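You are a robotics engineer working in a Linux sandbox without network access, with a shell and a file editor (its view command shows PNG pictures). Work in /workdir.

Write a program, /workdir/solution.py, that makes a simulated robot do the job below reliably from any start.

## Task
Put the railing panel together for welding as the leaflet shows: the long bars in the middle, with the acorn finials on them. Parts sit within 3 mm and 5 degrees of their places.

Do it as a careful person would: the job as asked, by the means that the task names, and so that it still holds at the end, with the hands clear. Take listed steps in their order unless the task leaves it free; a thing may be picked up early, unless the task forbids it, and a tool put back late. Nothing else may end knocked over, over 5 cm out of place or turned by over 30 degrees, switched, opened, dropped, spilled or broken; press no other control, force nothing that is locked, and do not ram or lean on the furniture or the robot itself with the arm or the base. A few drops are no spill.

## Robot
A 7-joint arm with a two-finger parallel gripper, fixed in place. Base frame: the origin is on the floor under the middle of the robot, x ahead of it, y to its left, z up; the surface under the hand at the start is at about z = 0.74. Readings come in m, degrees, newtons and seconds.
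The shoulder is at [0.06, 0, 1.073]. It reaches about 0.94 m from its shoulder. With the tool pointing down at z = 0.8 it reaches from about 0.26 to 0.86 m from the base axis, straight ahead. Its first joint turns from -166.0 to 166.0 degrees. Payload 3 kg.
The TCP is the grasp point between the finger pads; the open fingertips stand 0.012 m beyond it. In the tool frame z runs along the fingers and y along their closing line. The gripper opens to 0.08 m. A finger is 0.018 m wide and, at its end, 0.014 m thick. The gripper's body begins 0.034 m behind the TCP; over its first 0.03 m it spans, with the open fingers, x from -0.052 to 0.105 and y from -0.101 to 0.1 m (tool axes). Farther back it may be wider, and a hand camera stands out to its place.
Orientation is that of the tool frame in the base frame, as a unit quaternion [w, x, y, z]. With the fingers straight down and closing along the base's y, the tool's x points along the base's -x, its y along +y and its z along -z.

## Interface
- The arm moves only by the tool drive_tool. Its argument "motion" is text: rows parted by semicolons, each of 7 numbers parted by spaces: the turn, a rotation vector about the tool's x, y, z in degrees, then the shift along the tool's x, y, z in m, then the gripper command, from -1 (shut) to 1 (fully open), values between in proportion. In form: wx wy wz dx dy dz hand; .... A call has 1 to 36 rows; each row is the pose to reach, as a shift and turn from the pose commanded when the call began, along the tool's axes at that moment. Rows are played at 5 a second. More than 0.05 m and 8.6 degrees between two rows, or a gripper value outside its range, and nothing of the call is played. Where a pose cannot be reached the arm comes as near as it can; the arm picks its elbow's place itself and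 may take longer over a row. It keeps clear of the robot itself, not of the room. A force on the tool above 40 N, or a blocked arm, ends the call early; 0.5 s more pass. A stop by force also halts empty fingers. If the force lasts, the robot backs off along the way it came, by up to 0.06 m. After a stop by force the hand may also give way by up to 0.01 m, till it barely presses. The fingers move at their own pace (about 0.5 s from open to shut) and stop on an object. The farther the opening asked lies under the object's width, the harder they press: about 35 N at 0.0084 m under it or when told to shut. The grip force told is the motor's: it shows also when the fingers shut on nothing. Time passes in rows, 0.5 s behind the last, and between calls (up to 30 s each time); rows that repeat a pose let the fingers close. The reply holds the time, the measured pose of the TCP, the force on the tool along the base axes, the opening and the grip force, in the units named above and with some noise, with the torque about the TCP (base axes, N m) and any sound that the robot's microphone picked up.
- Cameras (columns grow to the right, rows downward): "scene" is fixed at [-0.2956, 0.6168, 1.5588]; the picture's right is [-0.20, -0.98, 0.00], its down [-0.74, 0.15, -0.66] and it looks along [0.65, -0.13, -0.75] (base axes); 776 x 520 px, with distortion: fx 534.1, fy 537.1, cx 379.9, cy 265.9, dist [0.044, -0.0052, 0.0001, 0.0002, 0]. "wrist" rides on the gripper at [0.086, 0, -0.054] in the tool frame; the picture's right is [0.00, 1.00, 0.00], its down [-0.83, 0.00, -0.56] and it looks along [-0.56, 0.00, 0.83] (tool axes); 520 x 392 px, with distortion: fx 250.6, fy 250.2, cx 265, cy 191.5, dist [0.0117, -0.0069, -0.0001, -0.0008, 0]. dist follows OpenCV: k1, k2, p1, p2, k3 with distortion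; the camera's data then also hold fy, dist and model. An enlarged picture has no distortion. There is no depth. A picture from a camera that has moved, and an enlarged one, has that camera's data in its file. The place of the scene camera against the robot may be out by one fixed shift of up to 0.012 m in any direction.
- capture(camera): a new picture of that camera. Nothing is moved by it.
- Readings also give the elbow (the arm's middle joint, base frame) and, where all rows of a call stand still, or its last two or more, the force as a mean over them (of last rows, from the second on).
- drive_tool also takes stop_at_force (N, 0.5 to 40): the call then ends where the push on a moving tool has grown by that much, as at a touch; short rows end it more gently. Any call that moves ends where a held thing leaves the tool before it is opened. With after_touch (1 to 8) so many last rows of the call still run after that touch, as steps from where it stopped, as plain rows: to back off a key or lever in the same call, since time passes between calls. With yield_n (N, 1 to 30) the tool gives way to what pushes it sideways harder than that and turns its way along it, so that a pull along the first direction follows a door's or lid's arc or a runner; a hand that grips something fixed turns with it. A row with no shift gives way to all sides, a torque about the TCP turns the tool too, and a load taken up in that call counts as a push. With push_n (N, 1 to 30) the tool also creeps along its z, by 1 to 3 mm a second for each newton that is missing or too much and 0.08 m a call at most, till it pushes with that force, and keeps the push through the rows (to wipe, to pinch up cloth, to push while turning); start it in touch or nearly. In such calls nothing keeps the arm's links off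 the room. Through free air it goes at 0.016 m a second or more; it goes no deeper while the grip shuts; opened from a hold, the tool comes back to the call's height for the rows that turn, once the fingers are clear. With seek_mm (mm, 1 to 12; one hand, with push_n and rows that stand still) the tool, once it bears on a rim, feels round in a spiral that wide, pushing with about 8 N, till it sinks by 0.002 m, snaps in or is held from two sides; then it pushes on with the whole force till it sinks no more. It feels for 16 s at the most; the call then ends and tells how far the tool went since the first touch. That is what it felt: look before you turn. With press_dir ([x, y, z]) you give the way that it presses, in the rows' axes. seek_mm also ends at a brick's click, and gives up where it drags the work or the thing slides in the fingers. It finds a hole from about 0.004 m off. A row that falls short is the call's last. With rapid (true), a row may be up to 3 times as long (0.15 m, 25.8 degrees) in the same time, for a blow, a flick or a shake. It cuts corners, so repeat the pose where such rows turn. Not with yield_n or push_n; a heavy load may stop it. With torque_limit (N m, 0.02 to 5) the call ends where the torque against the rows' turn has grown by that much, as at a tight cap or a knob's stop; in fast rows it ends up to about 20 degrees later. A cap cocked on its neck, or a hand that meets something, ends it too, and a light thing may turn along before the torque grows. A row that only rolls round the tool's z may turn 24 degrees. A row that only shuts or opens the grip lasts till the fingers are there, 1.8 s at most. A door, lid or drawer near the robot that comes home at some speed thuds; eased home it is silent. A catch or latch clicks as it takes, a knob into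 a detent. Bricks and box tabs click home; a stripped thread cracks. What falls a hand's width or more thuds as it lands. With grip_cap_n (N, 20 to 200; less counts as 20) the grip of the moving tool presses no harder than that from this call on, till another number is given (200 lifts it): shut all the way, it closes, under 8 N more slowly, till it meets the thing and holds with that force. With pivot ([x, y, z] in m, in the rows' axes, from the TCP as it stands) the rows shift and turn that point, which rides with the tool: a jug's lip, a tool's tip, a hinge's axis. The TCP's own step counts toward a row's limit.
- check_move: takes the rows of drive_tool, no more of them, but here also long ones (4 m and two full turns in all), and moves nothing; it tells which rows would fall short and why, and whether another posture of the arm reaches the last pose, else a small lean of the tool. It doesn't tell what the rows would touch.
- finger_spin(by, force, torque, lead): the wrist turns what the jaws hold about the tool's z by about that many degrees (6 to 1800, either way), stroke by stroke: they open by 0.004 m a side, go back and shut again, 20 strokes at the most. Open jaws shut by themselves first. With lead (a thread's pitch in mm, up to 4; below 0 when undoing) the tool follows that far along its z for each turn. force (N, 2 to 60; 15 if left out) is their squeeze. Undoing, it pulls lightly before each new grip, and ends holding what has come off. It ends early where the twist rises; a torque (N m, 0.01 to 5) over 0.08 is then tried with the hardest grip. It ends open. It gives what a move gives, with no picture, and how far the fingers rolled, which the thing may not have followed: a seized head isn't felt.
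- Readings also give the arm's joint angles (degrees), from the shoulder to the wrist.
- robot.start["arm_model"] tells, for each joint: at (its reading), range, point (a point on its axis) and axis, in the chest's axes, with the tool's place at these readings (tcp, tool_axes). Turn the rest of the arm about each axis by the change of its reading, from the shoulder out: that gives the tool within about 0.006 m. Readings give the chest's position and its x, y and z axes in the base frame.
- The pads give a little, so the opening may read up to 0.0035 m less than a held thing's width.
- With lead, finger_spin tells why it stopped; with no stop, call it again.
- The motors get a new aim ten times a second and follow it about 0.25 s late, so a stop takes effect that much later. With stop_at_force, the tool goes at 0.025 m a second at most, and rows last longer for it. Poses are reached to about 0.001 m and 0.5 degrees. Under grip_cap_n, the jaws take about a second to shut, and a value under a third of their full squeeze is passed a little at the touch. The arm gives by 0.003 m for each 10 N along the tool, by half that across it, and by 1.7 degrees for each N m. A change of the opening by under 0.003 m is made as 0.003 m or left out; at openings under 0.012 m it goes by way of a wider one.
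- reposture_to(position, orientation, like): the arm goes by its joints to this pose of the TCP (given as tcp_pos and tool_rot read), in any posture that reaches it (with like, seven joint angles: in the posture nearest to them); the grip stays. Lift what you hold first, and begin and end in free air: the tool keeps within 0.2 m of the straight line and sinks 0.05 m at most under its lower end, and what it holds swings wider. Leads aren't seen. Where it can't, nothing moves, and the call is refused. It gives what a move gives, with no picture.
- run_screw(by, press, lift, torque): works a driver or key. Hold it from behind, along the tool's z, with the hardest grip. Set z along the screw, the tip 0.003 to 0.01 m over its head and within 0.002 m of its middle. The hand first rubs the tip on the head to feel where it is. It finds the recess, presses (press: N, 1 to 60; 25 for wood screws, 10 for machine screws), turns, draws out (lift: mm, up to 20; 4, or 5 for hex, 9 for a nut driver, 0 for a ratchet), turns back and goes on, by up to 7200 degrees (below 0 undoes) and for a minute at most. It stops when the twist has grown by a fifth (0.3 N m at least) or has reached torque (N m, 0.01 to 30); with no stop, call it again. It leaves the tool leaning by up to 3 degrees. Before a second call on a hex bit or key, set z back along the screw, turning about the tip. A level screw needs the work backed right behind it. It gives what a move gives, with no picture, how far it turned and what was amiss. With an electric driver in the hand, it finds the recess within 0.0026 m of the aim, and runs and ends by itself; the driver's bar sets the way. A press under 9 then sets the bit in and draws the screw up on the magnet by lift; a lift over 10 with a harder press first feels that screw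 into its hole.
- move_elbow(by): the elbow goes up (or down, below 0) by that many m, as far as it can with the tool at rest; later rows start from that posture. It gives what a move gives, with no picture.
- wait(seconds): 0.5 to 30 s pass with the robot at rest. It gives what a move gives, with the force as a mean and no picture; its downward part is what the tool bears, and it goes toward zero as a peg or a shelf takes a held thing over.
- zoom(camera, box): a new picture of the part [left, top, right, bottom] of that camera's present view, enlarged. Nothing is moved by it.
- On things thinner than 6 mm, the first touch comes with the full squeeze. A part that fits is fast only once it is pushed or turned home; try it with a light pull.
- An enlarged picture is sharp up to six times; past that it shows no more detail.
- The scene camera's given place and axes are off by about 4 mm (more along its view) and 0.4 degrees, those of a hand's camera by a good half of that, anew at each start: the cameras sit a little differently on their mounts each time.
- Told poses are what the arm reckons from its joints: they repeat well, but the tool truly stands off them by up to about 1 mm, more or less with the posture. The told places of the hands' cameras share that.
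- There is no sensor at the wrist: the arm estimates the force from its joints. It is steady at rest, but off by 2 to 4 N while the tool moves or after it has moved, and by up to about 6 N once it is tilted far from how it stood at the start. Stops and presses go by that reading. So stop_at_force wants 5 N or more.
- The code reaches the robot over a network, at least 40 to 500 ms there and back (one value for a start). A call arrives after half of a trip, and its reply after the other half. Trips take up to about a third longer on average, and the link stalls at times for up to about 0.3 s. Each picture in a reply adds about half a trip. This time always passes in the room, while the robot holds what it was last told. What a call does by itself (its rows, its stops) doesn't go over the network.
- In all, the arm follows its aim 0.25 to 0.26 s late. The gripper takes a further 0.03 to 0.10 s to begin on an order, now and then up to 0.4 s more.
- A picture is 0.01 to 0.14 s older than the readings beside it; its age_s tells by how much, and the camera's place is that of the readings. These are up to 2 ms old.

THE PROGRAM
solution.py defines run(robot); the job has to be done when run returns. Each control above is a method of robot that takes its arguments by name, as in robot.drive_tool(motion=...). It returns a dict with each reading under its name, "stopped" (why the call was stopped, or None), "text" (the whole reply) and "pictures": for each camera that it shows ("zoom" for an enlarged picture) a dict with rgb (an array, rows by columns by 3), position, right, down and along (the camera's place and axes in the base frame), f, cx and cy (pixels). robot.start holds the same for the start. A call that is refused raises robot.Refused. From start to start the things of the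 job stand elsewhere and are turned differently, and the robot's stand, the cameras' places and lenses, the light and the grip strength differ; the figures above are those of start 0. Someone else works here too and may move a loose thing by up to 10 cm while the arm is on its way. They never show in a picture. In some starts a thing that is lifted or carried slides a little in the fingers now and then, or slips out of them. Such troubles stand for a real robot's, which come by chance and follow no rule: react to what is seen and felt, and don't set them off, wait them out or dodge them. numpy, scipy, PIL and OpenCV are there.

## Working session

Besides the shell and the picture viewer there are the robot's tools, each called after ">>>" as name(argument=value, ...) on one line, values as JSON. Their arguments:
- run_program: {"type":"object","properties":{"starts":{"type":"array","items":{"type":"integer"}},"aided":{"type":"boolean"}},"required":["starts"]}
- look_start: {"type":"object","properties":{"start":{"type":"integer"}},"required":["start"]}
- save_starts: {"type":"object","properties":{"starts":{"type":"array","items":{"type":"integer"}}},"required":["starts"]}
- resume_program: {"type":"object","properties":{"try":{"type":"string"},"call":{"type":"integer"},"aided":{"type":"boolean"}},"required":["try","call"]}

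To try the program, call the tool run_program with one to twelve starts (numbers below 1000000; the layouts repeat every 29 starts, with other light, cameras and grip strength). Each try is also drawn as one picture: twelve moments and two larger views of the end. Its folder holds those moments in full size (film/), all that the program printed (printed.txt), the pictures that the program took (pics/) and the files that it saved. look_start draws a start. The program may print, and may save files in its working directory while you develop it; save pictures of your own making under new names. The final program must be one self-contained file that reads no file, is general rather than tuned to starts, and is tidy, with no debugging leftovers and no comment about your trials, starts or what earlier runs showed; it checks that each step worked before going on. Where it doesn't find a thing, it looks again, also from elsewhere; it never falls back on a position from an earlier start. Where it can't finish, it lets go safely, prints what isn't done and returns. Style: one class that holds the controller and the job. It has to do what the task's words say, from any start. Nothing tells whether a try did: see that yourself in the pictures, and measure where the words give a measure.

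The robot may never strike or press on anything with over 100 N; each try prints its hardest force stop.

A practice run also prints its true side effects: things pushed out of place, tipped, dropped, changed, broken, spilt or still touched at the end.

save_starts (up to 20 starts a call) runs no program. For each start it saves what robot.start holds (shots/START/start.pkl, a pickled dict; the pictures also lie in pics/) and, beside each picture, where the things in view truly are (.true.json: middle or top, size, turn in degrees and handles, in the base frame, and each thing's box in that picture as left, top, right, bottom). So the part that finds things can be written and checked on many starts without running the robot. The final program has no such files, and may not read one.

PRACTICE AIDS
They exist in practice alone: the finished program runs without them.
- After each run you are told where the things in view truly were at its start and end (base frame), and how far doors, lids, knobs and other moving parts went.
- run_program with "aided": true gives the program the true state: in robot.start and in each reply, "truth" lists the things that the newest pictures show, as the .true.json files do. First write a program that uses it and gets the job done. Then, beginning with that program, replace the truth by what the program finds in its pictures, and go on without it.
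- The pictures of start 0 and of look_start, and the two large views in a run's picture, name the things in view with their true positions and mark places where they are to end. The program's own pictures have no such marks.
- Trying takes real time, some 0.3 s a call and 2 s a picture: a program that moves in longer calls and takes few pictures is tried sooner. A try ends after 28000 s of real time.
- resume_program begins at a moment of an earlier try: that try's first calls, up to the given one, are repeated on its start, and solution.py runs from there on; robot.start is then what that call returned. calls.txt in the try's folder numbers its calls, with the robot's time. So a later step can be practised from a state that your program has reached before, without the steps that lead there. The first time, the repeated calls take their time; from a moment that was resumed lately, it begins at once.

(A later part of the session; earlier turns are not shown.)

```bash
cd /workdir; sed -n 255,500p src/main.py
```

```text
        others = [part for part in self.loose
                  if not ("bar" in part.kind and part.axes[2, 2] > 0.9 and distance(rack, part.p) < 0.07)]
        self.loose = others + rack_bars(rack, "long bar")
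        views = self.examine(rack.p + 0.14 * UP, 0.1, rack)
        self.loose = others
        self.loose += bars_in(rack, views, self.table, self.obstacles())

    def find_lying(self, kind, views):
        """Notes a rail or a bar that lies on the table, flat or propped on something; false if there is none."""
        rest, known = steady_rests(kind, self.floor)[0], self.obstacles()
        body, match, _ = spot_block(rest, views, self.table, known)
        if match < 0.3:
            return False
        close = self.examine(body.p, 0.17) + best_views(views, body.p, 2)
        clear = [telling(view, self.table, known) for view in close]
        flat = moved(body, np.append(body.p[:2], rest.p[2]))

        def rated(part, share, doubt=0.0):
            return part, share + overlap(part, close, self.table, clear) - doubt

        guesses = [body, rolled(flat, 90)] if kind == "rail" else [body]
        part, merit = best_of(rated(*refind(guess, close, known, 0.012)) for guess in guesses)[0]
        if merit < 1.52:
            propped = find_propped(flat, close, known, (0, 0.012, 0.025, 0.04, 0.06, 0.08))
            part, merit = best_of([(part, merit), rated(*propped, 0.1)])[0]
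        if found := merit + match > 1.6:
            self.loose.append(part)
        return found

    def study(self, p):
        """Looks closely at a place and notes the parts that are there; returns the pictures."""
        views = self.examine(p)
        seeds = places_near(p, 0.05, strange_places(views, self.table, self.obstacles()))
        for seed in seeds + [p] * bool(self.missing_bars()):
            if not taken(seed, self.obstacles()):
                kinds = [*self.SMALL_PARTS, *self.missing_bars()]
                part, merit = identify(seed, views, self.table, self.obstacles(), kinds)
                if merit > 0.52:
                    self.loose.append(part)
        return views

    def find_small_things(self, places):
        """Studies places in turn; what is seen there but is no part is noted as something to keep away from."""
        studies = []
        while places := [p for p in places if not taken(p, self.obstacles())]:
            nearest = min(places, key=lambda p: np.linalg.norm(p - self.p))
            studies.append((nearest, self.study(nearest)))
            places = [p for p in places if np.linalg.norm(p - nearest) > 0.025]
        for p, views in studies:
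            seeds = places_near(p, 0.05, strange_places(views, self.table, self.obstacles()))
            self.fixtures += [thing("unknown", seed) for seed in seeds]

    def search_ledges(self, kind):
        """Looks for a small part on top of the panel, the rack and the tray, around where the last part was lost."""
        known = [body for body in self.obstacles() if body.kind != "unknown"]
        seeds = sorted((p for p in ledges(known) if not taken(p, known)),
                       key=lambda p: np.linalg.norm((p - self.mishap)[:2]))[:150]
        while seeds:
            middle, views = seeds[0], self.examine(seeds[0])
            near = [p for p in seeds if np.linalg.norm(p - middle) < 0.05]
            seed, merit = best_of((p, identify(p, views, self.table, known, [kind])[1]) for p in near)[0]
            if merit > 0.56:
                part, merit = identify(seed, views + self.examine(seed, across=self.base), self.table, known, [kind])
            if merit > 0.56:
                self.fixtures = [body for body in self.fixtures
                                 if body.kind != "unknown" or distance(body, part.p) > 0.05]
                self.loose.append(part)
                return
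            seeds = [p for p in seeds if np.linalg.norm(p - middle) >= 0.05]

    def find_large_things(self, views):
        """Notes the tray, the rack, the bars and the rails, and keeps the parts that have stayed where they were."""
        before, self.loose = self.loose, []
        for kind in ("tray", "rack"):
            others = [body for body in self.fixtures if body.kind != kind]
            if found := find_block(kind, views, self.table, others + self.panel()):
                self.fixtures = others + found
        self.loose = [part for part in before if still_there(part, views, self.table, self.obstacles() + before)]
        for rack in [body for body in self.fixtures if body.kind == "rack"]:
            if self.missing_bars():
                self.find_bars(rack)
        for kind in ("rail", "long bar", "short bar"):
            while self.missing(kind) > 0 and self.find_lying(kind, views):
                pass

    def check_panel(self):
        """Looks whether the part under way has got to its place, and whether a spare one has come off the panel."""
        for place in self.open_places()[:1]:
            if self.missing(place.kind) > 0 and self.misfit(place)[0] < 3:
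                self.mark(place, done=True)
        for place in [place for place in self.placed if self.missing(place.kind) < 0]:
            if self.misfit(place)[0] > 3:
                self.mark(place, done=False)

    def survey(self):
        """Looks over the whole table and notes where everything is."""
        views = self.sweep()
        self.find_base(views)
        if not self.mount.any():
            self.calibrate()
            for view in views:
                mount_view(view, self.mount)
                view.fields.pop("table")
            self.find_base(views)
        earlier = [part.p for part in self.loose if part.kind in self.SMALL_PARTS]
        self.find_large_things(views)
        self.find_small_things(strange_places(views, self.table, self.obstacles()) + earlier)
        if self.missing_bars():
            self.find_small_things(strange_places(views, self.table, self.obstacles(), height=0.13))
        self.check_panel()

    def measure_load(self, views):
        """Measures how the held part sits in the fingers; false if it cannot be made out."""
        views = [Record(**{**vars(view), "usable": view.frame}) for view in views]
        x, y, z = self.axes.T
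        covers, (part,) = [views[0].hand, *self.panel()], self.held()
        best = (None, 0.0)
        for angles, enough in (((0,), 0.75), ((2, 5), 0.58), ((9, 14, 20, 30), 0.58), (range(36, 91, 6), 0.0)):
            for swivel in (turn(y * np.radians(angle)) for angle in np.union1d(angles, np.negative(angles))):
                guess = moved(part, self.p + swivel @ (part.p - self.p), swivel @ part.axes)
                guess = slide(guess, views, covers, [x, z], 0.008)[0]
                fitted = fit(guess, views, covers, [(x, 0.002), (z, 0.002), (y, 0.001)], [(y, 3), (x, 1), (z, 0.3)])
                best = max(best, fitted, key=lambda pair: pair[1])
            if best[1] > enough:
                break
        part, share = best
        if measured := share > 0.53 and (self.setbacks > 4 or by_its_ends(part, views, covers) is part):
            self.load = moved(part, (part.p - self.p) @ self.axes, self.axes.T @ part.axes)
        return measured

    def locate(self, place, views):
        """Where pictures show a place, going by the base and by the tips of the bars that guide the part."""
        found, shifts = self.refit_base(views, search=not place.guides), []
        for k in place.guides:
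            bar = thing(BARS[k], self.base.p + self.base.axes @ [HOLES[k], 0, (BAR_FOOT + BAR_TOPS[k]) / 2])
            covers = [body for body in self.panel() + self.held() if np.linalg.norm(body.p - bar.p) > 0.001]
            tip = slide(tip_of(bar), views, covers, FLAT, 0.004)[0]
            tip, share = fit(tip, views, covers, [(d, 0.003) for d in FLAT] + [(UP, 0.0003)])
            if share > 0.55:
                shifts.append((tip.p - bar.p) * [1, 1, 0])
        if not found and len(shifts) < max(len(place.guides) / 2, 1):
            raise Setback("the base is not where it was")
        seat = self.seat(place)
        if shifts and not (found and place.kind == "ring"):
            return moved(seat, seat.p + np.mean(shifts, axis=0))
        return seat

    def misfit(self, place):
        """By how many tolerances a part is seen off its place, infinite if it isn't seen there; and the part."""
        views = self.examine(self.seat(place).p, SHAPES[place.kind].reach + 0.02, self.base)
        if place.kind == "rail":
            self.refit_base(views, search=False)
        seat, covers = self.seat(place), [self.base, *(self.seat(other) for other in self.placed if other is not place)]
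        turns = [(UP, 5)] if place.kind in ("ring", "rail") else [(d, 1) for d in FLAT]
        guesses = (seat, slide(seat, views, covers, FLAT, 0.008 if place.kind == "ring" else 0.003)[0])
        shifts = [(d, 0.002) for d in FLAT] + [(UP, 0.001)]
        part, share = best_of(fit(guess, views, covers, shifts, turns) for guess in guesses)[0]
        part = by_its_ends(part, views, covers)
        off = max(np.linalg.norm(part.p - seat.p) / self.TOLERATED_SHIFT,
                  turn_between(part.axes, seat.axes) / self.TOLERATED_TURN)
        return off if share > 0.45 else np.inf, part

    # Handling

    def pick(self, move):
        """Takes a part, looking at it and at the room around it on the way down."""
        part, others = move.part, self.obstacles(without=move.part)
        p, axes, self.opening = move.pick
        near = neighbours(part.p, others, 0.15)
        just_over = tops([part])[:, 2].max() + 0.007 - lowest(p, axes, finger_boxes(self.opening, self.opening))
        self.travel(p + 0.075 * UP, axes)
        for next_height in (just_over, 0):
            view = self.look()
            seen, share = refind(part, [view], near, 0.012)
            if share < 0.33 or share + overlap(seen, [view], self.table, [telling(view, self.table, others)]) < 1:
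                if self.setbacks < 4:
                    raise Setback(f"the {part.kind} is not where it was")
                seen = part
            if self.setbacks < 2:
                if by_its_ends(seen, [view], near) is not seen:
                    raise Setback(f"the {part.kind} has been shifted")
                if places_near(p, 0.07, strange_places([view], self.table, others + [seen], outlined)):
                    raise Setback(f"something new lies next to the {part.kind}")
            change = seen.axes @ part.axes.T
            p, axes, part = np.append((seen.p + change @ (p - part.p))[:2], p[2]), change @ axes, seen
            if next_height:
                self.go((p + 0.07 * UP, axes), (p + next_height * UP, axes), step=0.02)
        if not self.feel(p, axes, 9):
            if self.p[2] > p[2] + 0.002:
                raise Setback(f"the hand met something on its way to the {part.kind}")
            self.rise(0.001)
        self.set_opening(0.0)
        if not -0.0035 < self.width - move.grip.width < 0.004:
            raise Setback(f"the fingers did not close on the {part.kind}")
        self.loose = [other for other in self.loose if other is not move.part]
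        self.load = moved(part, -move.grip.p @ move.grip.axes, move.grip.axes.T)
        self.rise(0.035)

    def way_down(self, goal, lined_up=False):
        """How to let the held part go at a goal, as it sits in the fingers now; None if the hand has no room."""
        grip = hold(-self.load.p @ self.load.axes, self.load.axes.T, self.width + 0.0005, 0)
        points = tops(neighbours(goal.body.p, self.obstacles(), 0.4))
        limit, inertia = (140, 0.4) if lined_up else (60, 0.005)
        return plan_release(goal, grip, points, self.floor, limit, self.axes, inertia)[1]

    def way_in(self, place, seat, lined_up=False):
        release = self.way_down(Record(body=seat, fall=place.fall, care=place.care, lift=place.entry + 0.02), lined_up)
        if not release:
            raise Setback(f"the hand has no room to set the {place.kind} in")
        return release

    def beside_panel(self, p, gap):
        """A point to the side of the panel: on the hand's side, unless the table ends there."""
        across = self.base.axes[:, 1] * np.copysign(gap, (self.p - self.base.p) @ self.base.axes[:, 1])
        return max((p + across, p - across), key=lambda q: min(table_inset(self.table, q), 0.03))

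    def line_up(self, place):
        """Brings the held part just over the way into its place; returns how to let it go there.

        The place is measured in the same pictures as the part, unless it would be hidden or seen too flat."""
        lift, seat = UP * (place.entry + 0.02), self.seat(place)
        mouth = seat.p + lift - UP * (np.abs(seat.axes[2]) @ seat.shape.half)
        release = self.way_in(place, seat)
        heading, pitch, _ = attitude(release.axes)
        in_sight = place.kind != "rail" and -32 < pitch < 22
        if place.kind == "rail":
            self.fly(within_reach(self.beside_panel(release.p + lift + 0.08 * UP, 0.14), release.axes), release.axes)
            views = [self.look()]
            if not self.measure_load(views) or abs(self.held()[0].axes[2, 0]) > 0.25:
                raise Setback("the rail hangs askew in the fingers")
            seat = self.locate(place, views)
        elif np.linalg.norm((release.p - self.p)[:2]) > 0.1:
            self.fly(within_reach(self.beside_panel(release.p + lift, 0.09), release.axes), release.axes)
        if place.kind != "rail" and not in_sight:
            behind = release.p + lift - 0.032 * level(heading)
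            keep_pitch = pitch > 15 and posture(behind, release.axes).stretch < 0.71
            self.fly(behind, pointing(heading, pitch if keep_pitch else 15))
            seat = self.locate(place, [self.look(), self.look(mouth - 0.02 * UP, 0.04)])
        for _ in range(4):
            self.travel(release.p + lift, release.axes)
            views = [self.look()] if place.kind == "rail" else [self.look(), self.look(mouth, 0.04)]
            if not self.measure_load(views):
                raise Setback(f"the {place.kind} sits askew in the fingers")
            if in_sight:
                seat = self.locate(place, views)
            release = self.way_in(place, seat, lined_up=True)
```

```bash
cd /workdir; cat src/exp9.py src/rec.py src/tail.py src/body.py; cat t87.py; cat t88.py; cat tr.sh
```

```text
def job(robot):
    """dev: skews the top rail on purpose, and has it trued again"""
    B=PanelBuilder(robot);inst=B.install;rng=np.random.default_rng(int(robot.start['pictures']['wrist']['f']*1000))
    def tips():
        views=B.examine(B.seat(TOP_RAIL).p,0.146,B.base);B.refit_base(views,search=False);out=[]
        for k in range(4):
            bar=thing(BARS[k],B.base.p+B.base.axes@[HOLES[k],0,(BAR_FOOT+BAR_TOPS[k])/2])
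            cov=[x for x in B.panel() if np.linalg.norm(x.p-bar.p)>0.001]
            t=slide(tip_of(bar),views,cov,FLAT,0.005)[0]
            t,sh=fit(t,views,cov,[(d,0.003) for d in FLAT]+[(UP,0.0003)])
            out.append(((t.p-bar.p)@B.base.axes*1000)[:2])
        note('  TIPS',*out,'base',B.base.p*1e3)
    state=dict(done=False)
    def install(p):
        if p is SLOTS[13] and not state['done']:
            state['done']=True;tips()
            for k in range(4):
                off=0.003*level(rng.uniform(0,360))
                rail=B.misfit(TOP_RAIL)[1];seat=B.seat
                B.seat=lambda q:(moved(seat(q),seat(q).p+off) if q is TOP_RAIL else seat(q))
                note('SKEW',off@B.base.axes*1e3)
                try: B.plumb(TOP_RAIL,rail)
                finally: del B.seat
                tips()
                B.mark(TOP_RAIL,True);B.true_up(TOP_RAIL);tips()
        inst(p)
    B.install=install
    B.build()


# ---- development only ----
import pickle, time, traceback
class Recorder:
    def __init__(s, robot):
        s._r = robot; s.start = robot.start; s.Refused = robot.Refused; s.log = []; s.last = robot.start; s.tag = ''; s.truth = {}
        s._keep('start', {}, robot.start)
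    def _keep(s, name, k, r):
        pics = {c: {a: b for a, b in p.items() if a != 'rgb'} for c, p in r.get('pictures', {}).items()}
        for c, p in r.get('pictures', {}).items():
            pics[c]['file'] = 'p%03d_%s.png' % (len(s.log), c)
        if 'tcp_pos' in r: s.last = r
        s.log.append(dict(name=name, args=k, tag=s.tag, pics=pics, reply={a: b for a, b in r.items() if a != 'pictures'},
                          tcp=s.last['tcp_pos'], rot=s.last['tool_rot'], width=s.last['width']))
    def __getattr__(s, name):
        f = getattr(s._r, name)
        def call(**k):
            r = f(**k); s._keep(name, k, r); return r
        return call
    def save(s):
        pickle.dump(s.log, open('log.pkl', 'wb'))
def run(robot):
    robot=Recorder(robot)
    import io,contextlib
    buf=io.StringIO();G=globals();t0=time.time()
    np.set_printoptions(precision=1,suppress=True,linewidth=200)
    def desc(b): return '%s %s z%s h%.0f'%(b.kind,np.round(b.p*1e3,1),np.round(b.axes[:,2],2).tolist(),heading_of(b.axes[:,0]))
    def note(*a): print('[%d %.0fs]'%(len(robot.log)-1,robot.last['time_s']),*a)
    G['note']=note
    def hook(owner,name,before=None,after=None):
        if owner and not hasattr(owner,name): return
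        f=getattr(owner,name) if owner else G[name]
        def g(*a,**k):
            old=robot.tag
            if owner and name in TAGS: robot.tag=name
            c=before(*a,**k) if before else None
            try: r=f(*a,**k)
            finally: robot.tag=old
            if after: after(r,c,*a,**k)
            return r
        if owner: setattr(owner,name,g)
        else: G[name]=g
    TAGS=('sweep','calibrate','study','find_bars','pick','line_up','insert','set_down','misfit','clear_hand','push_clear','search_ledges','find_lying','unwind','plumb')
    P=PanelBuilder;S=Record(share=None,shares=[],merits=[])
    def keep(r,c,*a,**k): S.share=round(r[1],2);S.shares.append(S.share)
    hook(None,'fit',after=keep)
    hook(None,'identify',after=lambda r,c,*a:S.merits.append(round(r[1],2)))
    hook(P,'search_ledges',before=lambda s,k:S.merits.clear(),after=lambda r,c,s,k:note('ledges',k,[desc(b) for b in s.loose if b.kind==k],len(S.merits),sorted(S.merits)[-4:]))
    for n in ('sweep','find_bars','clear_hand','insert','unwind'): hook(P,n)
    hook(P,'calibrate',after=lambda r,c,s:note('mount',s.mount*1e3,desc(s.base)))
    def surveyed(r,c,s):
        note('survey', 'cpu %.0f'%time.process_time(),'missing',{k:s.missing(k) for k in HOLDS if s.missing(k)},[b.kind if b.kind!='unknown' else (b.p[:2]*1e3).round().tolist() for b in s.fixtures],desc(s.base))
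        print('     ','; '.join('%s%s %.0f %.0f'%(b.kind[:5],'' if (abs(b.axes[2,2])>.9)!=(b.kind=='ring') else '(toppled)',*b.p[:2]*1e3) for b in s.loose))
    hook(P,'survey',after=surveyed)
    hook(P,'study',before=lambda s,p,**k:(S.merits.clear(),list(s.loose+s.fixtures))[1],after=lambda r,c,s,p,**k:note('study',p*1e3,k or '',[desc(b) for b in s.loose+s.fixtures if not any(b is o for o in c)],S.merits))
    hook(P,'install',before=lambda s,p:note('=====',p.kind,round(p.centre[0],3)))
    hook(P,'pick',before=lambda s,m:(S.shares.clear(),note('pick',desc(m.part),'att',attitude(m.pick[1]),'grip',m.grip.p*1e3,'rel',attitude(m.release.axes),m.release.margin,round(m.release.rise,3))),after=lambda r,c,s,m:note('  gripped',s.width,S.shares))
    hook(P,'measure_load',before=lambda s,v:(S.shares.clear(),s.load)[1],after=lambda r,c,s,v:note('  load',(s.load.p-c.p)*1e3,np.degrees(turn_vector(s.load.axes@c.axes.T)),r,max(S.shares)))
    hook(P,'locate',before=lambda s,*a:(S.shares.clear(),s.base)[1],after=lambda r,c,s,p,v:note('  base',(s.base.p-c.p)*1e3,'%.2f'%wrap(heading_of(s.base.axes[:,0])-heading_of(c.axes[:,0])),'tips',(r.p-s.seat(p).p)*1e3,S.shares))
    hook(P,'line_up',after=lambda r,c,s,p:note('  release',attitude(r.axes),r.margin,round(r.rise,4)))
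    hook(P,'feel',after=lambda r,c,s,p,*a:note('  feel',r,(s.p-p)*1e3,robot.last['ft_force']))
    def fitted(r,c,s,p,*a):
        seat=s.seat(p);note('  misfit',p.kind,round(r[0],2),S.shares[-2:],(r[1].p-seat.p)@s.base.axes*1e3,np.degrees(turn_vector(r[1].axes@seat.axes.T))@s.base.axes)
    hook(P,'misfit',after=fitted)
    hook(P,'plumb',after=lambda r,c,s,p,rail:note('  plumbed',r))
    hook(P,'set_down',before=lambda s,g:note('set down',desc(g.body)))
    def played(r,c,s,*a,**k):
        if not r and 'stop_at_force' not in k: note('  STOP',robot.last['stopped'],robot.last['joint angles'],robot.last['ft_force'])
    hook(P,'play',after=played)
    hook(P,'push_clear',before=lambda s,p:note('push',desc(p)))
    hook(None,'plan_push',after=lambda r,c,*a:note('  plan',r and (r.p*1e3,attitude(r.axes),r.shift*1e3,r.yaw,r.opening,r.squeeze,r.dip)))
    hook(P,'find_lying',before=lambda s,*a:S.shares.clear(),after=lambda r,c,s,k,v:note('lying',k,r and desc(s.loose[-1]),S.shares))
    hook(P,'withdraw',before=lambda s:note('withdraw',s.joints))
    def looked(r,c,s,*a,**k): robot.log[-1]['world']=dict(mount=s.mount,things=[(b.kind,b.p,b.axes) for b in s.obstacles()],load=s.load and (s.load.kind,s.load.p,s.load.axes),floor=s.floor,white=s.table and s.table.white)
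    hook(P,'look',after=looked)
    with contextlib.redirect_stdout(buf):
        try: (G.get('job') or (lambda r:PanelBuilder(r).build()))(robot)
        except Exception: traceback.print_exc(file=buf)
        note('thuds',[(i,l['tag']) for i,l in enumerate(robot.log) if 'thud' in l['reply'].get('text','')])
        note('end real %.0f cpu %.0f'%(time.time()-t0,time.process_time()))
    open('out.txt','w').write(buf.getvalue()); robot.save()
    print('\n'.join(l for l in buf.getvalue().split('\n') if l.startswith(('Setback','Not ')) or 'Error' in l)[-600:])


# The room that the hand and the arm take

def ranges(*rows):
    """Boxes as (box, low or high, axis) in m, from rows of x, y and z ranges in mm."""
    return np.array(rows, float).reshape(-1, 3, 2).transpose(0, 2, 1) / 1000


FINGER = ranges((-9, 9, 0, 14, -9, 12), (-9.5, 9.5, 6, 23, -20, -7), (-10.5, 10.5, 12, 29, -36, -17))
PALM = ranges((-20, 20, -101, 101, -52, -34), (-24, 24, -102, 102, -75, -52), (-32, 32, -104, 104, -125, -75),
             (-52, -28, -17, 17, -86, -44.5), (68, 105, -15, 15, -80, -47), (80, 98, -15, 15, -47, -38),
             (30, 75, -6, 6, -110, -72), (-46, 46, -90, 46, -160, -105))
WRIST = ranges((-50, 135, -50, 56, -82, 52))
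LOWER_ARM = ranges((-55, 55, 30, 130, -170, 52), (-58, 58, -58, 100, -400, -170))
CORNERS = np.array(list(itertools.product((0, 1), repeat=3)))


def finger_boxes(narrowest, widest, margin=0.0):
    """The room, in tool axes, that the fingers take between two openings, with a margin on their outer faces."""
    right = FINGER + [[-margin, narrowest / 2, -margin], [margin, widest / 2 + margin, min(margin, 0.004)]]
    left = right.copy()
    left[:, :, 1] = -right[:, ::-1, 1]
    return np.vstack([left, right])


def grown(boxes, margin):
    return boxes + [[-margin], [margin]]


def arm_frames(p, axes, margin):
    """The wrist and the forearm as (origin, axes, boxes)."""
    arm = posture(p, axes)
    wrist = np.column_stack([arm.offset, arm.left, axes[:, 2]])
    forearm = np.column_stack([np.cross(arm.left, arm.forearm), arm.left, arm.forearm])
    return [(arm.wrist, wrist, grown(WRIST, margin)), (arm.wrist, forearm, grown(LOWER_ARM, margin))]


def headroom(frames, points):
    """How far frames of (origin, axes, boxes) can sink till they meet one of the points; below 0 if they must rise."""
    room = np.inf
    for origin, axes, boxes in frames:
        corners = origin + boxes[:, CORNERS, range(3)].reshape(-1, 3) @ axes.T
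        under = points[((points > corners.min(axis=0)) & (points < corners.max(axis=0)))[:, :2].all(axis=1)]
        rise = np.where(np.abs(axes[2]) < 1e-9, 1e-9, axes[2])
        faces, local = np.sort(boxes / rise, axis=1)[..., None], (axes / rise).T @ (under - origin).T
        enter, leave = (faces[:, 0] - local).max(axis=1), (faces[:, 1] - local).min(axis=1)
        room = min(room, enter[enter <= leave].min(initial=np.inf))
    return room


def lowest(p, axes, boxes):
    return p[2] + (boxes[:, CORNERS, range(3)] @ axes[2]).min()
import glob,re
num=r'-?\d+\.?\d*(?:e-?\d+)?'
rows=[]
for f in sorted(glob.glob('runs/0[1-3][0-9]_*/out.txt')):
    run=f.split('/')[1]
    if int(run[:3])<19: continue
    cur=None
    for l in open(f):
        l=re.sub(r' +',' ',l).replace('[ ','[')
        if '=====' in l: cur=dict(run=run,x=l.split()[-1]) if 'ring' in l else None
        if cur is None: continue
        if 'pick ring' in l: cur['grip']=re.search(r'grip (\[.*?\])',l).group(1); cur['load']=''
        if ' load ' in l: cur['load']=' '.join(re.findall(r'\[.*?\]',l)[1:3])
        if ' release ' in l: cur['rel']=l.split('release')[1].strip(); cur['call']=l.split()[0]
        if ' feel ' in l: cur['feel']=l.split('feel')[1].strip()
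        if 'misfit ring' in l and 'rel' in cur:
            m=l.split('misfit ring')[1].strip(); rows.append({**cur,'m':float(m.split()[0]),'mm':' '.join(re.findall(r'\[.*?\]',m)[1:])}); cur.pop('rel')
print(len(rows))
for x in ('0.0','-0.066','0.066'):
    R=[r for r in rows if r['x']==x]
    print(x,len(R),sum(r['m']>0.8 for r in R))
for r in rows:
    if r['m']>0.8 or r['x']=='0.066': print('*' if r['m']>0.8 else ' ',r['run'][:3]+r['run'][9:],r['x'],r['grip'],r['rel'],'|',r['load'],'|',r['feel'],'|',r['m'],r['mm'])
import glob,re,pickle,numpy as np
for f in sorted(glob.glob('runs/0[1-3][0-9]_*/out.txt')):
    run=f.split('/')[1]
    if int(run[:3])<19: continue
    try: log=pickle.load(open(f.replace('out.txt','log.pkl'),'rb'))
    except Exception: continue
    x=None;feel=None
    for l in open(f):
        l=re.sub(r' +',' ',l).replace('[ ','[')
        if '=====' in l: x=l.split()[-1] if 'ring' in l else None
        if x and ' feel ' in l: feel=int(l.split()[0][1:])
        if x and 'pick ring' in l: g=re.search(r'grip (\[.*?\])',l).group(1)
        if x and x!='0.0' and 'misfit ring' in l and feel and g=='[13. 21. 0.]':
            m=float(l.split('misfit ring')[1].split()[0])
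            R=[log[feel+k]['reply'] for k in range(4)]
            print('*' if m>1 else ' ',run[:3]+run[9:],x,m,[round(r['width']*1e3,1) for r in R],[r['finger_force'] for r in R],[r['ft_force'] for r in R[:3]],[np.round((np.array(r['tcp_pos'])-R[0]['tcp_pos'])*1e3,1).tolist() for r in R[1:3]],[re.findall(r'sound.*',r['text']) for r in R if 'sound' in r['text']])
            feel=None
#!/bin/bash
# tr.sh run from to : trace lines between call numbers
awk -v a=${2:-0} -v b=${3:-99999} '{ if (match($0,/^\[[0-9]+/)) n=substr($0,2,RLENGTH-1)+0; if (n>=a && n<=b) print }' runs/$1/out.txt | sed -E 's/ +/ /g; s/\[ /[/g; s/ z\[0.0, 0.0, 1.0\] h0//g' | cut -c1-${W:-230}
```

```bash
cd /workdir; python3 t87.py | cut -c1-200; cat src/shapes.py | sed -n 1,155p
```

```text
173
0.0 56 1
-0.066 58 3
0.066 59 6
  019100 0.066 [13. 21. 0.] [229.5 14.5 0.2] 0.003 0.0063 | [0.1 0.3 -0.2] [-0.2 0.5 0. ] | True [0.5 0.5 0. ] [-0.9, 1.6, 0.6] | 0.28 [-0.6 -0.6 0.2] [-0. -0. 0.3]
  01925 0.066 [13. 21. 0.] [215.1 14.5 -0. ] 0.003 0.0054 | [-0.5 0.2 0.7] [0. 0.5 0. ] | True [0.4 0.3 -0. ] [-1.2, -1.1, 0.6] | 0.35 [-1. 0.2 0.1] [0. 0. -0.5]
* 01926 0.066 [13. 21. 0.] [230.6 14.9 -0.1] 0.003 0.0042 | [-1.7 -0.4 1.5] [0.1 -4.9 -0. ] | True [0.4 0.6 -0.4] [2.5, 0.8, 1.6] | 2.57 [-0. -7.7 0.1] [0. -0. -7.2]
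  01926 0.066 [-13. 26.5 0. ] [230.8 4.9 0.8] 0.003 0.0047 | [-0.5 0.1 1. ] [-0.8 0.1 0.1] | True [0.2 0.3 -0.3] [2.1, 0.3, 0.4] | 0.27 [0.3 0.2 0.7] [0. 0. -0.4]
  01927 0.066 [13. 21. 0.] [-85.2 14.6 0.2] 0.003 0.005 | [-1.2 0. 0.9] [-0.2 0.4 0. ] | True [0.4 -0.1 0.5] [-0.7, -2.0, -0.7] | 0.54 [1.5 -0.6 -0.2] [0. -0. 0.1]
  01928 0.066 [13. 21. 0.] [-59.5 14.2 0.2] 0.003 0.0066 | [0.2 -0.6 0.1] [-0.2 0.8 -0. ] | True [-0.3 -0.1 -0.6] [-0.5, 1.1, 1.9] | 0.46 [1.3 -0. 0.5] [-0. 0. -0.6]
  01989 0.066 [13. 21. 0.] [242.8 15.2 0.2] 0.003 0.003 | [-0.3 0. 2.8] [-0.2 -0.2 0. ] | True [0.7 -0.1 -0.5] [0.8, -1.4, 1.2] | 0.51 [-0.7 -1.4 0.1] [-0. -0. -0.2]
  01992 0.066 [13. 21. 0.] [-44.7 15.3 0.3] 0.003 0.0061 | [-0. -0.8 -0.1] [-0.3 -0.3 -0. ] | True [0.1 0.2 -0.4] [-0.4, 0.1, -0.9] | 0.23 [-0.2 0.7 -0. ] [0. -0. -0.]
  01995 0.066 [13. 21. 0.] [234.6 14.5 0.3] 0.003 0.006 | [0.8 0.2 0.1] [-0.3 0.5 0. ] | True [-0.4 0.4 -0.2] [1.3, 0.8, 2.4] | 0.19 [0.5 0.1 0.3] [0. -0. 0.5]
  02115 0.066 [13. 21. 0.] [251.5 14.6 0.1] 0.003 0.0047 | [-0. -0. 1.1] [-0.1 0.4 0. ] | True [0.1 -0.3 -0.5] [0.0, 1.1, 2.2] | 0.28 [-0.1 -0.7 0.5] [0. 0. -0.2]
  02118 0.066 [13. 21. 0.] [-47.4 14.6 -0.1] 0.003 0.0053 | [-1. -0.1 0.7] [0.1 0.4 -0. ] | True [0.3 0. -0.3] [1.7, -0.9, 1.4] | 0.16 [-0.1 -0.4 -0.2] [0. -0. 0.7]
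  02119 0.066 [13. 21. 0.] [-26.3 15.5 -0.1] 0.003 0.0061 | [0.3 -0.1 -0.1] [0.1 -0.5 0. ] | True [0.5 0.1 0.3] [-0.3, -0.9, 0.5] | 0.29 [0.9 -0. 0.1] [0. -0. -0.4]
  02155 0.066 [13. 21. 0.] [230.8 12.1 0.3] 0.003 0.0093 | [-0.1 0.2 1.4] [-0.3 -2.1 0. ] | True [-0.1 0.4 -0. ] [0.4, -0.3, 2.1] | 0.35 [-0.8 0.4 0.5] [-0. -0. -0.4]
  02520 0.066 [-13. 21. 0.] [-25.4 5. -0.3] 0.003 0.0109 | [-1. 0.1 0.3] [0.3 0. -0. ] | True [-0.1 0.2 -0.4] [-0.2, 0.8, 2.0] | 0.27 [0.6 0.1 0.5] [-0. -0. 0.4]
  02521 0.066 [13. 21. 0.] [-47.5 14.4 0.2] 0.003 0.0058 | [-0.3 -0.2 0.4] [-0.3 0.6 0. ] | True [0. -0.3 -0.3] [0.8, 1.4, -0.2] | 0.46 [0.8 1.1 -0. ] [-0. -0. 1.3]
  02522 0.066 [13. 21. 0.] [-41.6 14.3 0.1] 0.003 0.007 | [0.6 -0.2 -0.3] [-0.1 0.7 0. ] | True [0.1 0.3 0.1] [0.6, -0.8, -3.1] | 0.35 [-0.7 0.6 0.6] [-0. -0. -0.7]
  02523 0.066 [13. 21. 0.] [-49.6 14.6 0.2] 0.003 0.0056 | [-0.6 -0. 0.4] [-0.2 0.4 0. ] | True [0.4 0.6 -0.2] [0.1, -1.8, -1.5] | 0.21 [-0.4 -0.3 0.4] [-0. -0. 0.7]
* 02524 -0.066 [-13. 21. 0.] [207.6 -19.8 0.5] 0.003 0.0144 | [-0.2 1.2 -0. ] [-0.5 -0.2 0.1] | True [0.1 0.1 0. ] [0.9, 1.4, 1.6] | 0.98 [-0.5 1. 0.2] [0. 0. -4.9]
  02524 0.066 [13. 21. 0.] [207.7 15.2 -0. ] 0.003 0.0064 | [0. 0.4 -0.4] [0. -0.2 0. ] | True [0.2 0.4 -0.1] [-1.4, 0.1, 0.0] | 0.16 [-0.2 -0.4 0.1] [-0. -0. -0.5]
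  02545 0.066 [13. 21. 0.] [-54.5 15.1 0.2] 0.003 0.0049 | [-1.7 0.4 0.9] [-0.2 4.9 0. ] | True [-0.1 -0. 0.1] [0.8, -3.2, -1.1] | 0.31 [0.8 0.4 0.1] [0. -0. 0.3]
  02548 0.066 [13. 21. 0.] [-26.4 14.4 -0. ] 0.003 0.0073 | [0.3 0.5 -0.8] [0. 0.6 0. ] | True [0.1 0.1 0.5] [0.1, -0.6, 0.2] | 0.59 [1.2 -1.3 0.3] [-0. -0. 0.2]
  02641 0.066 [13. 21. 0.] [-53.4 15.4 0.3] 0.003 0.0052 | [-0.5 0.1 0.7] [-0.3 -0.4 0.1] | True [-0.1 -0.1 0.2] [0.9, 1.4, 1.0] | 0.29 [0.8 -0.2 -0.2] [-0. -0. -0.2]
  02644 0.066 [13. 21. 0.] [251.5 15.4 0.2] 0.003 0.0051 | [0.3 -0.1 0.8] [-0.2 -0.4 0. ] | True [0.2 -0. 0.1] [-0.9, -0.5, 0.0] | 0.23 [-0.7 0.1 -0.1] [0. -0. 0.]
  02647 0.066 [13. 21. 0.] [-47.5 15.5 -0.1] 0.003 0.005 | [-0.8 -0.4 0.9] [0.1 -0.5 -0. ] | True [0. 0.3 0. ] [0.1, 2.0, -1.3] | 0.23 [-0.5 0.5 0.2] [0. -0. 0.1]
  02649 0.066 [-13. 21. 0.] [-25.4 5.3 -0.3] 0.003 0.0117 | [-0.1 -0.4 -0.3] [0.3 -0.3 -0.1] | True [0.3 -0.1 -0.2] [-0.6, -0.3, -1.1] | 0.22 [0.1 0.1 0.6] [-0. -0. 0.1]
  02650 0.066 [13. 21. 0.] [-47.8 15.5 0.2] 0.003 0.0054 | [0. -0.6 0.6] [-0.2 -0.5 -0. ] | True [-0.1 0.1 0.2] [0.4, 0.7, 1.0] | 0.29 [0.8 0.2 0.2] [-0. 0. 0.7]
* 02651 0.066 [13. 21. 0.] [-41.8 14.9 -0.2] 0.0015 0.0063 | [1.9 -0.7 -2. ] [0.2 20.1 0. ] | True [0.2 -0.1 0.6] [-1.1, -1.3, 0.9] | 1.32 [-0.3 -4. -0.3] [0. -0. -1.8]
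  02651 0.066 [-13. 26.5 0. ] [-41.9 4.7 -0.8] 0.003 0.0062 | [1. -0.4 -0.7] [0.8 0.3 -0.1] | True [-0.1 0.2 -0.7] [-1.4, -0.8, 1.2] | 0.42 [1.2 -0.1 0.2] [-0. -0. 1.]
  02652 0.066 [13. 21. 0.] [-49.4 15.5 0.1] 0.003 0.0059 | [-0.2 -0.2 0.2] [-0.1 -0.5 0. ] | True [-0.2 0.3 0. ] [-0.6, 1.1, 0.7] | 0.15 [-0.4 -0. -0.2] [-0. 0. -0.3]
  02675 0.066 [13. 21. 0.] [-25.4 15.5 0.2] 0.003 0.0066 | [0.5 -0.3 0.8] [-0.2 -0.5 -0. ] | True [-0.3 0.2 -0.2] [1.3, 1.7, 1.1] | 0.34 [0.9 0.4 -0.1] [-0. 0. 0.4]
  02712 0.066 [13. 21. 0.] [-53.5 15.6 -0.1] 0.003 0.006 | [-0.9 -0. 0.1] [0.1 4.4 0. ] | True [-0.2 0.1 0.4] [1.0, 0.0, -0.1] | 0.14 [-0.1 -0.3 0.3] [0. -0. 0.1]
* 02714 -0.066 [13. 21. 0.] [214.5 -60. -0.1] 0.003 0.0006 | [-1.1 0.2 1.6] [0.1 5. 0. ] | True [-0.2 -0.1 0. ] [1.6, 0.2, 3.4] | 0.88 [-2.6 0.2 0.3] [0. -0. -0.9]
  02714 0.066 [13. 21. 0.] [214.3 15.3 -0.3] 0.0015 0 | [0.3 0.2 4.1] [0.3 -0.3 -0. ] | False [0.5 -0.2 1.2] [-0.4, 0.8, -1.4] | 0.34 [-0.9 -0.2 0.4] [0. 0. -0.1]
  02753 0.066 [13. 21. 0.] [207.4 15.5 -0.2] 0.003 0.0051 | [-0.6 -0.1 0.9] [0.2 -0.5 -0. ] | True [0.2 -0.2 -0.4] [-1.3, 0.9, 0.0] | 0.38 [-0.5 1. -0.2] [-0. -0. 0.]
  02754 0.066 [13. 21. 0.] [215.3 17.1 0.2] 0.003 0.0044 | [-2.4 0.3 2.1] [-0.2 -2.1 0. ] | True [0.5 0.3 0. ] [0.2, -0.4, -0.3] | 0.25 [-0.7 0.3 -0.2] [0. 0. 0.2]
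  02756 0.066 [13. 21. 0.] [-85. 14.4 0.3] 0.003 0.0056 | [-0.6 0.5 0.8] [-0.3 0.6 0. ] | True [-0.4 -0.3 0. ] [-0.3, -1.1, 1.0] | 0.56 [1.6 0.4 -0.1] [-0. 0. 0.1]
  0276 0.066 [13. 21. 0.] [-37.9 12.2 0.4] 0.003 0.0102 | [0.5 0.5 0.4] [-0.4 -2.2 0.1] | True [-0.3 0.2 -0.3] [1.0, 1.9, 0.0] | 0.33 [-0.5 -0.9 0. ] [-0. 0. -0.]
  0277 0.066 [13. 21. 0.] [223.9 15.6 -0. ] 0.0015 0.0042 | [0.8 -0.4 0.3] [0. -0.6 0. ] | True [0.7 0.2 -0.4] [-0.4, -0.9, 0.8] | 0.3 [-0.6 -0.5 0.5] [-0. -0. 0.]
  0278 0.066 [13. 21. 0.] [234.4 14.8 0. ] 0.003 0.006 | [-0.1 0.7 -0.3] [-0. 0.2 0. ] | True [-0.1 0.3 0.3] [-0.5, -1.4, -1.0] | 0.27 [0.5 0.6 0.3] [0. 0. 0.6]
  0279 0.066 [13. 21. 0.] [199.9 14.7 0.2] 0.003 0.0054 | [-0.3 -0.4 0.3] [-0.3 0.3 0. ] | True [-0.3 0.1 -0.4] [0.0, -0.1, 1.6] | 0.27 [-0.8 -0.3 0.1] [-0. 0. 0.4]
* 030118 0.066 [13. 21. 0.] [242.7 12.8 0. ] 0.003 0.0083 | [-0.6 0.4 1. ] [-0. 2.2 0. ] | True [-0.4 0.2 -0.6] [-0.1, -1.3, 1.4] | 3.14 [-1. -9.3 0.6] [0. -0. -4.1]
  030118 0.066 [13. 26.5 0. ] [242.7 15.1 -0.1] 0.003 0 | [-1.3 0.4 1.1] [0.1 -0.1 0. ] | True [0.1 0.1 0.8] [1.0, 1.1, 1.4] | 0.38 [1. -0.6 0.1] [0. -0. -0.1]
  030127 0.066 [13. 21. 0.] [-89.6 14.3 -0.1] 0.003 0.0056 | [-0.3 -0.3 0.9] [0.1 0.7 -0. ] | True [0.6 0.1 -0.2] [2.1, -0.1, 0.9] | 0.13 [-0.3 -0.2 -0. ] [-0. 0. -0.2]
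  03058 0.066 [13. 21. 0.] [-35.9 15.4 0.1] 0.003 0.0055 | [-0.1 0.1 0.5] [-0.1 -0.4 0. ] | True [0.3 0.1 -0.4] [-1.2, 0.1, -0.4] | 0.37 [-0.8 -0.7 0.2] [0. -0. 0.2]
* 03059 0.066 [13. 21. 0.] [180.3 15.2 0.4] 0.003 0.005 | [-1.1 0.1 0.8] [-0.5 -0.2 0.1] | True [0.1 -0.1 -0.4] [0.1, 1.2, 1.1] | 2.18 [-1.5 6.4 0. ] [-0. 0. 2.7]
  03059 0.066 [13. 30. 0.] [180.1 15. -0.1] 0.003 0 | [-0.9 -0.1 2.3] [0.1 -0. -0. ] | True [0.2 -0. -0.1] [0.4, 2.7, 1.8] | 0.4 [-1.2 0.1 0. ] [-0. 0. 0.]
  03068 0.066 [13. 21. 0.] [226.7 14.4 -0. ] 0.003 0.0051 | [-0.6 -0. 1.2] [0. 0.6 -0. ] | True [0.5 -0.2 0.1] [-1.7, -0.3, 1.2] | 0.33 [-0.7 -0.6 0.5] [-0. 0. -0.5]
  03071 0.066 [13. 21. 0.] [229.6 15.3 0.1] 0.003 0.0046 | [0.1 -0.3 1.2] [-0.1 -0.3 0. ] | True [-0.2 -0.3 -0. ] [0.1, 1.5, 1.0] | 0.11 [-0.2 0.3 0. ] [0. -0. 0.2]
  03074 0.066 [13. 21. 0.] [-54.8 14.2 0.1] 0.003 0.0058 | [1.5 -0.3 0.9] [-0.2 0.8 0. ] | True [-0.2 -0. 0.7] [1.3, -0.1, 0.1] | 0.26 [0.7 0.2 -0.2] [-0. -0. -0.1]
* 034202 0.0 [-13. 26.5 0. ] [-59.7 -10. -0.1] 0.0015 0.0135 | [-0.3 -0.3 -0.1] [0.1 0. -0. ] | True [0.2 0.4 0.4] [2.8, 0.4, -1.8] | 0.88 [2.6 -0.6 0.2] [-0. -0. 0.1]
  034202 0.066 [13. 21. 0.] [-59.6 14.9 0.2] 0.003 0.005 | [-0.2 -0. 0.7] [-0.3 -4.9 0. ] | True [0. 0.5 -0. ] [0.2, 1.0, 2.2] | 0.65 [-0.5 -1.9 0.3] [0. -0. -0.]
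  034211 0.066 [13. 21. 0.] [234.3 15.5 0.1] 0.003 0.0061 | [-0.6 -0.2 -0.1] [-0.1 -0.5 0. ] | True [-0.2 -0.3 0. ] [0.0, -0.5, -1.7] | 0.27 [-0.4 -0.7 0.3] [0. 0. 0.4]
  034227 0.066 [13. 21. 0.] [207.7 14.3 -0.2] 0.003 0.0059 | [-1.8 -0.5 0.6] [0.2 0.7 -0. ] | True [0.3 -0.7 0.3] [-0.8, -0.1, -2.1] | 0.38 [-0.2 1.1 -0.1] [-0. -0. 0.5]
  034228 0.066 [13. 21. 0.] [215.2 14.9 -0. ] 0.003 0.0044 | [-1.3 0.1 1.3] [0. 0.1 0. ] | True [0.1 0.2 -0.3] [-0.5, -0.2, -0.8] | 0.3 [-0.7 0.6 -0.2] [-0. -0. 0.5]
* 034233 -0.066 [13. 21. 0.] [0.1 14.7 0.1] 0.003 0.0067 | [0.9 0.6 -0.8] [-0.1 0.3 0.1] | True [0.6 0.4 0.3] [0.0, 0.2, -1.2] | 0.84 [-1.4 1.8 1.2] [-0. 0. -0.2]
  034233 0.066 [13. 21. 0.] [180.1 14.3 -0.1] 0.003 0.007 | [1.2 0. -0.4] [0.1 0.7 0. ] | True [0.5 0.2 -0. ] [2.1, 1.5, 1.3] | 0.57 [0.3 -1.2 1.1] [0. 0. -1.]
* 034246 0.066 [13. 21. 0.] [214.2 15.4 -0.1] 0.003 0.0042 | [-2.1 0.2 1.7] [0.2 -0.4 0. ] | True [0. -0.4 -0.5] [0.0, 0.8, 0.5] | 3.36 [-2. -9.9 -0.4] [0. 0. -4.2]
  034246 0.066 [13. 30. 0.] [214.2 14.9 -0.2] 0.003 0 | [-1.3 0.2 0.9] [0.2 0.1 0. ] | False [0.4 0.2 0.7] [1.4, -0.2, 0.8] | 0.59 [-1.7 -0.2 0.3] [-0. -0. -0.1]
  034259 0.066 [13. 21. 0.] [-85.2 14.9 0.2] 0.003 0.0055 | [-2.1 -0.2 0.2] [-0.2 0.1 0. ] | True [0.5 -0.1 -0.3] [-0.3, 0.3, 0.4] | 0.46 [1.2 -0.6 0.2] [-0. 0. 0.1]
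* 036209 0.066 [13. 21. 0.] [-38. 14.5 0.1] 0.003 0.0065 | [-0.6 0.5 -0.4] [-0.1 0.5 -0. ] | True [0.2 -0.3 -0.8] [-0.4, -0.1, -0.2] | inf [-0.4 6.6 1.1] [-0. -0. -0.7]
  03623 0.066 [13. 21. 0.] [-49.6 14.5 0.1] 0.003 0.0058 | [-0.3 -0.2 0.3] [-0.1 0.5 0. ] | True [0.5 -0.3 -0.7] [0.4, -1.4, -1.9] | 0.37 [-0.8 -0. 0.8] [0. 0. 0.]
  036246 0.066 [13. 21. 0.] [214.3 17.1 0.2] 0.003 0.0064 | [-1.2 0.2 1.1] [-0.2 -2.1 0. ] | True [0. -0.3 0.5] [0.2, 0.9, -0.7] | 0.29 [0.8 -0.3 -0.2] [0. 0. 0.4]
  03668 0.066 [13. 21. 0.] [226.6 14.4 -0.2] 0.003 0.0056 | [-0.4 -0.2 0.7] [0.2 0.6 -0. ] | True [0. -0.5 0. ] [0.0, -0.8, 1.2] | 0.21 [-0.5 0. 0.3] [0. 0. -0.4]


# Models of the parts

def box(low, high, rounding=0.0, bore=0.0):
    """A box. Its edges along x may be rounded, and it may be drilled for the bars."""
    low, high = np.array(low, float), np.array(high, float)
    return Record(round=False, centre=(low + high) / 2, half=(high - low) / 2, rounding=rounding, bore=bore)


def circle_edges(centre, radius, below, above, sharp, count=48):
    """Edges round a level circle between two faces, each given by its (outward, upward) normal.

    An edge is a row of its point, its direction, the normals of its two faces, and whether it is sharp."""
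    out = np.array([level(a) for a in (np.arange(count) + 0.5) * 360 / count])
    faces = [n[0] * out + n[1] * UP for n in (below, above)]
    return np.column_stack([centre + radius * out, np.cross(UP, out), *faces, np.full(count, sharp)])


def line_edges(a, b, one, other, sharp, step=0.004):
    """Edges along a straight line between two faces."""
    a, b = np.array(a, float), np.array(b, float)
    count = max(1, round(np.linalg.norm(b - a) / step))
    points = a + np.outer((np.arange(count) + 0.5) / count, b - a)
    return np.column_stack([points, np.tile([*unit(b - a), *one, *other, sharp], (count, 1))])


def turned_shape(profile, tone, bore=0.0, socket=0.0, step=0.002):
    """A body of revolution about z from its outer (radius, height) profile in mm, centred on its middle."""
    profile = np.array(profile, float) / 1000
    profile[:, 1] -= profile[-1, 1] / 2
    slopes = unit(np.diff(profile, axis=0))
    normals = [(0, -1), *np.column_stack([slopes[:, 1], -slopes[:, 0]]), (0, 1)]
    edges = []
    for (r, z), below, above in zip(profile, normals, normals[1:]):
        edges.append(circle_edges(z * UP, r, below, above, np.dot(below, above) < 0.85))
    for (r0, z0), (r1, z1), n in zip(profile, profile[1:], normals[1:]):
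        for a in np.arange(0, 360, 7.5):
            faces = [n[0] * level(a + side) + n[1] * UP for side in (-3.75, 3.75)]
            edges.append(line_edges(r0 * level(a) + z0 * UP, r1 * level(a) + z1 * UP, *faces, False, step))
    half = profile[-1, 1]
    if bore or socket:
        edges.append(circle_edges(-half * UP, bore or socket, (0, -1), (-1, 0), True))
    if bore:
        edges.append(circle_edges(half * UP, bore, (0, 1), (-1, 0), True))
    solid = Record(round=True, radii=profile[:, 0], heights=profile[:, 1], bore=bore)
    radius, edges = profile[:, 0].max(), np.vstack(edges)
    return Record(solids=[solid], edges=edges, skin=edges[::2, :3], tone=tone, half=np.array([radius, radius, half]),
                  reach=np.hypot(radius, half))


def box_edges(solid):
    edges, rounding = [], solid.rounding
    for axis in range(3):
        along, one, other = np.roll(np.eye(3), -axis, axis=0)
        for a, b in itertools.product((one, -one), (other, -other)):
            middle, span = solid.centre + (a + b) * solid.half, along * solid.half
            if axis or not rounding:
                edges.append(line_edges(middle - span, middle + span, a, b, True))
                continue
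            fan = [a * np.cos(t) + b * np.sin(t) for t in np.linspace(0, np.pi / 2, 7)]
            for n0, n1 in zip(fan, fan[1:]):
                point = middle + rounding * (unit(n0 + n1) - a - b)
                edges.append(line_edges(point - span, point + span, n0, n1, False))
    return edges


def box_points(solid):
    steps = [np.linspace(-1, 1, int(half / 0.004) + 2) for half in solid.half]
    return solid.centre + solid.half * np.array(list(itertools.product(*steps)))


def plain_shape(boxes):
    """A body of boxes that only takes up room."""
    size = np.max([np.abs(solid.centre) + solid.half for solid in boxes], axis=0)
    return Record(solids=boxes, half=size, reach=np.linalg.norm(size))


def block_shape(boxes, tone):
    """A body of boxes, the first of which may be a drilled tube."""
    tube, edges = boxes[0], [edge for solid in boxes for edge in box_edges(solid)]
    for x in HOLES if tube.bore else ():
        for side in (-1, 1):
            edges.append(circle_edges(tube.centre + [x, 0, side * tube.half[2]], tube.bore, (0, side), (0, side), True))
    skin = np.vstack([box_points(solid) for solid in boxes])
    return Record(**vars(plain_shape(boxes)), edges=np.vstack(edges), skin=skin, tone=tone)


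def bar_shape(length):
    return turned_shape([(6.3, 0), (8, 2), (8, length - 2), (6.3, length)], "steel", bore=0.006, step=0.004)


PITCH = 0.066
HOLES = PITCH * np.array([-1.5, -0.5, 0.5, 1.5])
RACK_HOLES = 0.05 * np.array([-1.5, -0.5, 0.5, 1.5])
SOCKET = [(12, 0), (12, 16.5), (7, 21)]
BALL = [(14 * np.sin(a), 33 - 14 * np.cos(a)) for a in np.radians(np.linspace(32, 177, 16))]
ACORN = [(11, 22.5), (13, 25), (13.5, 28.5), (12.9, 33), (11.2, 38), (8.7, 42), (5.2, 46), (1.9, 49)]
SHAPES = {
    "long bar": bar_shape(180),
    "short bar": bar_shape(152),
    "sleeve": turned_shape([(11.7, 0), (12.5, 0.8), (12.5, 24.2), (11.7, 25)], "steel", bore=0.0086),
    "ring": turned_shape([(24, 0), (24, 20)], "black", bore=0.0215),
    "ball finial": turned_shape(SOCKET + BALL, "black", socket=0.0086),
    "acorn finial": turned_shape(SOCKET + ACORN, "brass", socket=0.0086),
    "rail": block_shape([box([-0.125, -0.015, -0.0075], [0.125, 0.015, 0.0075], 0.002, 0.0085)], "steel"),
    "base": block_shape([box([-0.14, -0.02, 0.006], [0.14, 0.02, 0.036], 0.003, 0.008),
                         box([-0.14, -0.06, 0], [-0.1, 0.06, 0.006]),
                         box([0.1, -0.06, 0], [0.14, 0.06, 0.006])], "steel"),
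    "rack": block_shape([box([-0.1, -0.023, 0], [0.1, 0.023, 0.03])], "wood"),
    "tray": block_shape([box([-0.11, -0.035, 0], [0.11, 0.035, 0.004]),
                         box([-0.11, -0.027, 0.004], [0.11, -0.017, 0.014]),
                         box([-0.11, 0.017, 0.004], [0.11, 0.027, 0.014])], "wood"),
    "unknown": turned_shape([(20, 0), (20, 60)], "any"),
    "leaflet": block_shape([box([-0.21, 0, 0], [0.21, 0.003, 0.297])], "paper"),
}


def thing(kind, p, axes=np.eye(3), shape=None):
    """A body: a shape at a pose."""
    return Record(kind=kind, shape=shape or SHAPES[kind], p=np.array(p, float), axes=np.array(axes, float))


def moved(body, p, axes=None):
    return thing(body.kind, p, body.axes if axes is None else axes, body.shape)


def distance(body, points, hollow=False):
    """Signed distance of points from a body; never more than the true one."""
    local = (points - body.p) @ body.axes
    gaps = []
    for solid in body.shape.solids:
        if solid.round:
            r, z = np.hypot(local[..., 0], local[..., 1]), local[..., 2]
            side, end = r - np.interp(z, solid.heights, solid.radii), np.abs(z) - solid.heights[-1]
            if hollow and solid.bore:
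                side = np.maximum(side, solid.bore - r)
            over = np.stack([side, end], axis=-1)
        else:
            over = np.abs(local - solid.centre) - solid.half
            corner = over[..., 1:] + solid.rounding
            side = np.linalg.norm(np.maximum(corner, 0), axis=-1) + np.minimum(corner.max(axis=-1), 0) - solid.rounding
            if hollow and solid.bore:
                off_hole = np.hypot(np.abs(local[..., :1] - HOLES).min(axis=-1), local[..., 1])
                side = np.maximum(side, solid.bore - off_hole)
            over = np.stack([side, over[..., 0]], axis=-1)
        gaps.append(np.linalg.norm(np.maximum(over, 0), axis=-1) + np.minimum(over.max(axis=-1), 0))
    return np.min(gaps, axis=0)


def tops(bodies):
    """Points on the bodies' upper sides: the highest in each 2 mm square."""
    points = np.vstack([np.zeros((0, 3))] + [body.p + body.shape.skin @ body.axes.T for body in bodies])
    points = points[np.argsort(-points[:, 2])]
    return points[np.unique(np.round(points[:, :2] / 0.002) @ [1, 10000], return_index=True)[1]]
```

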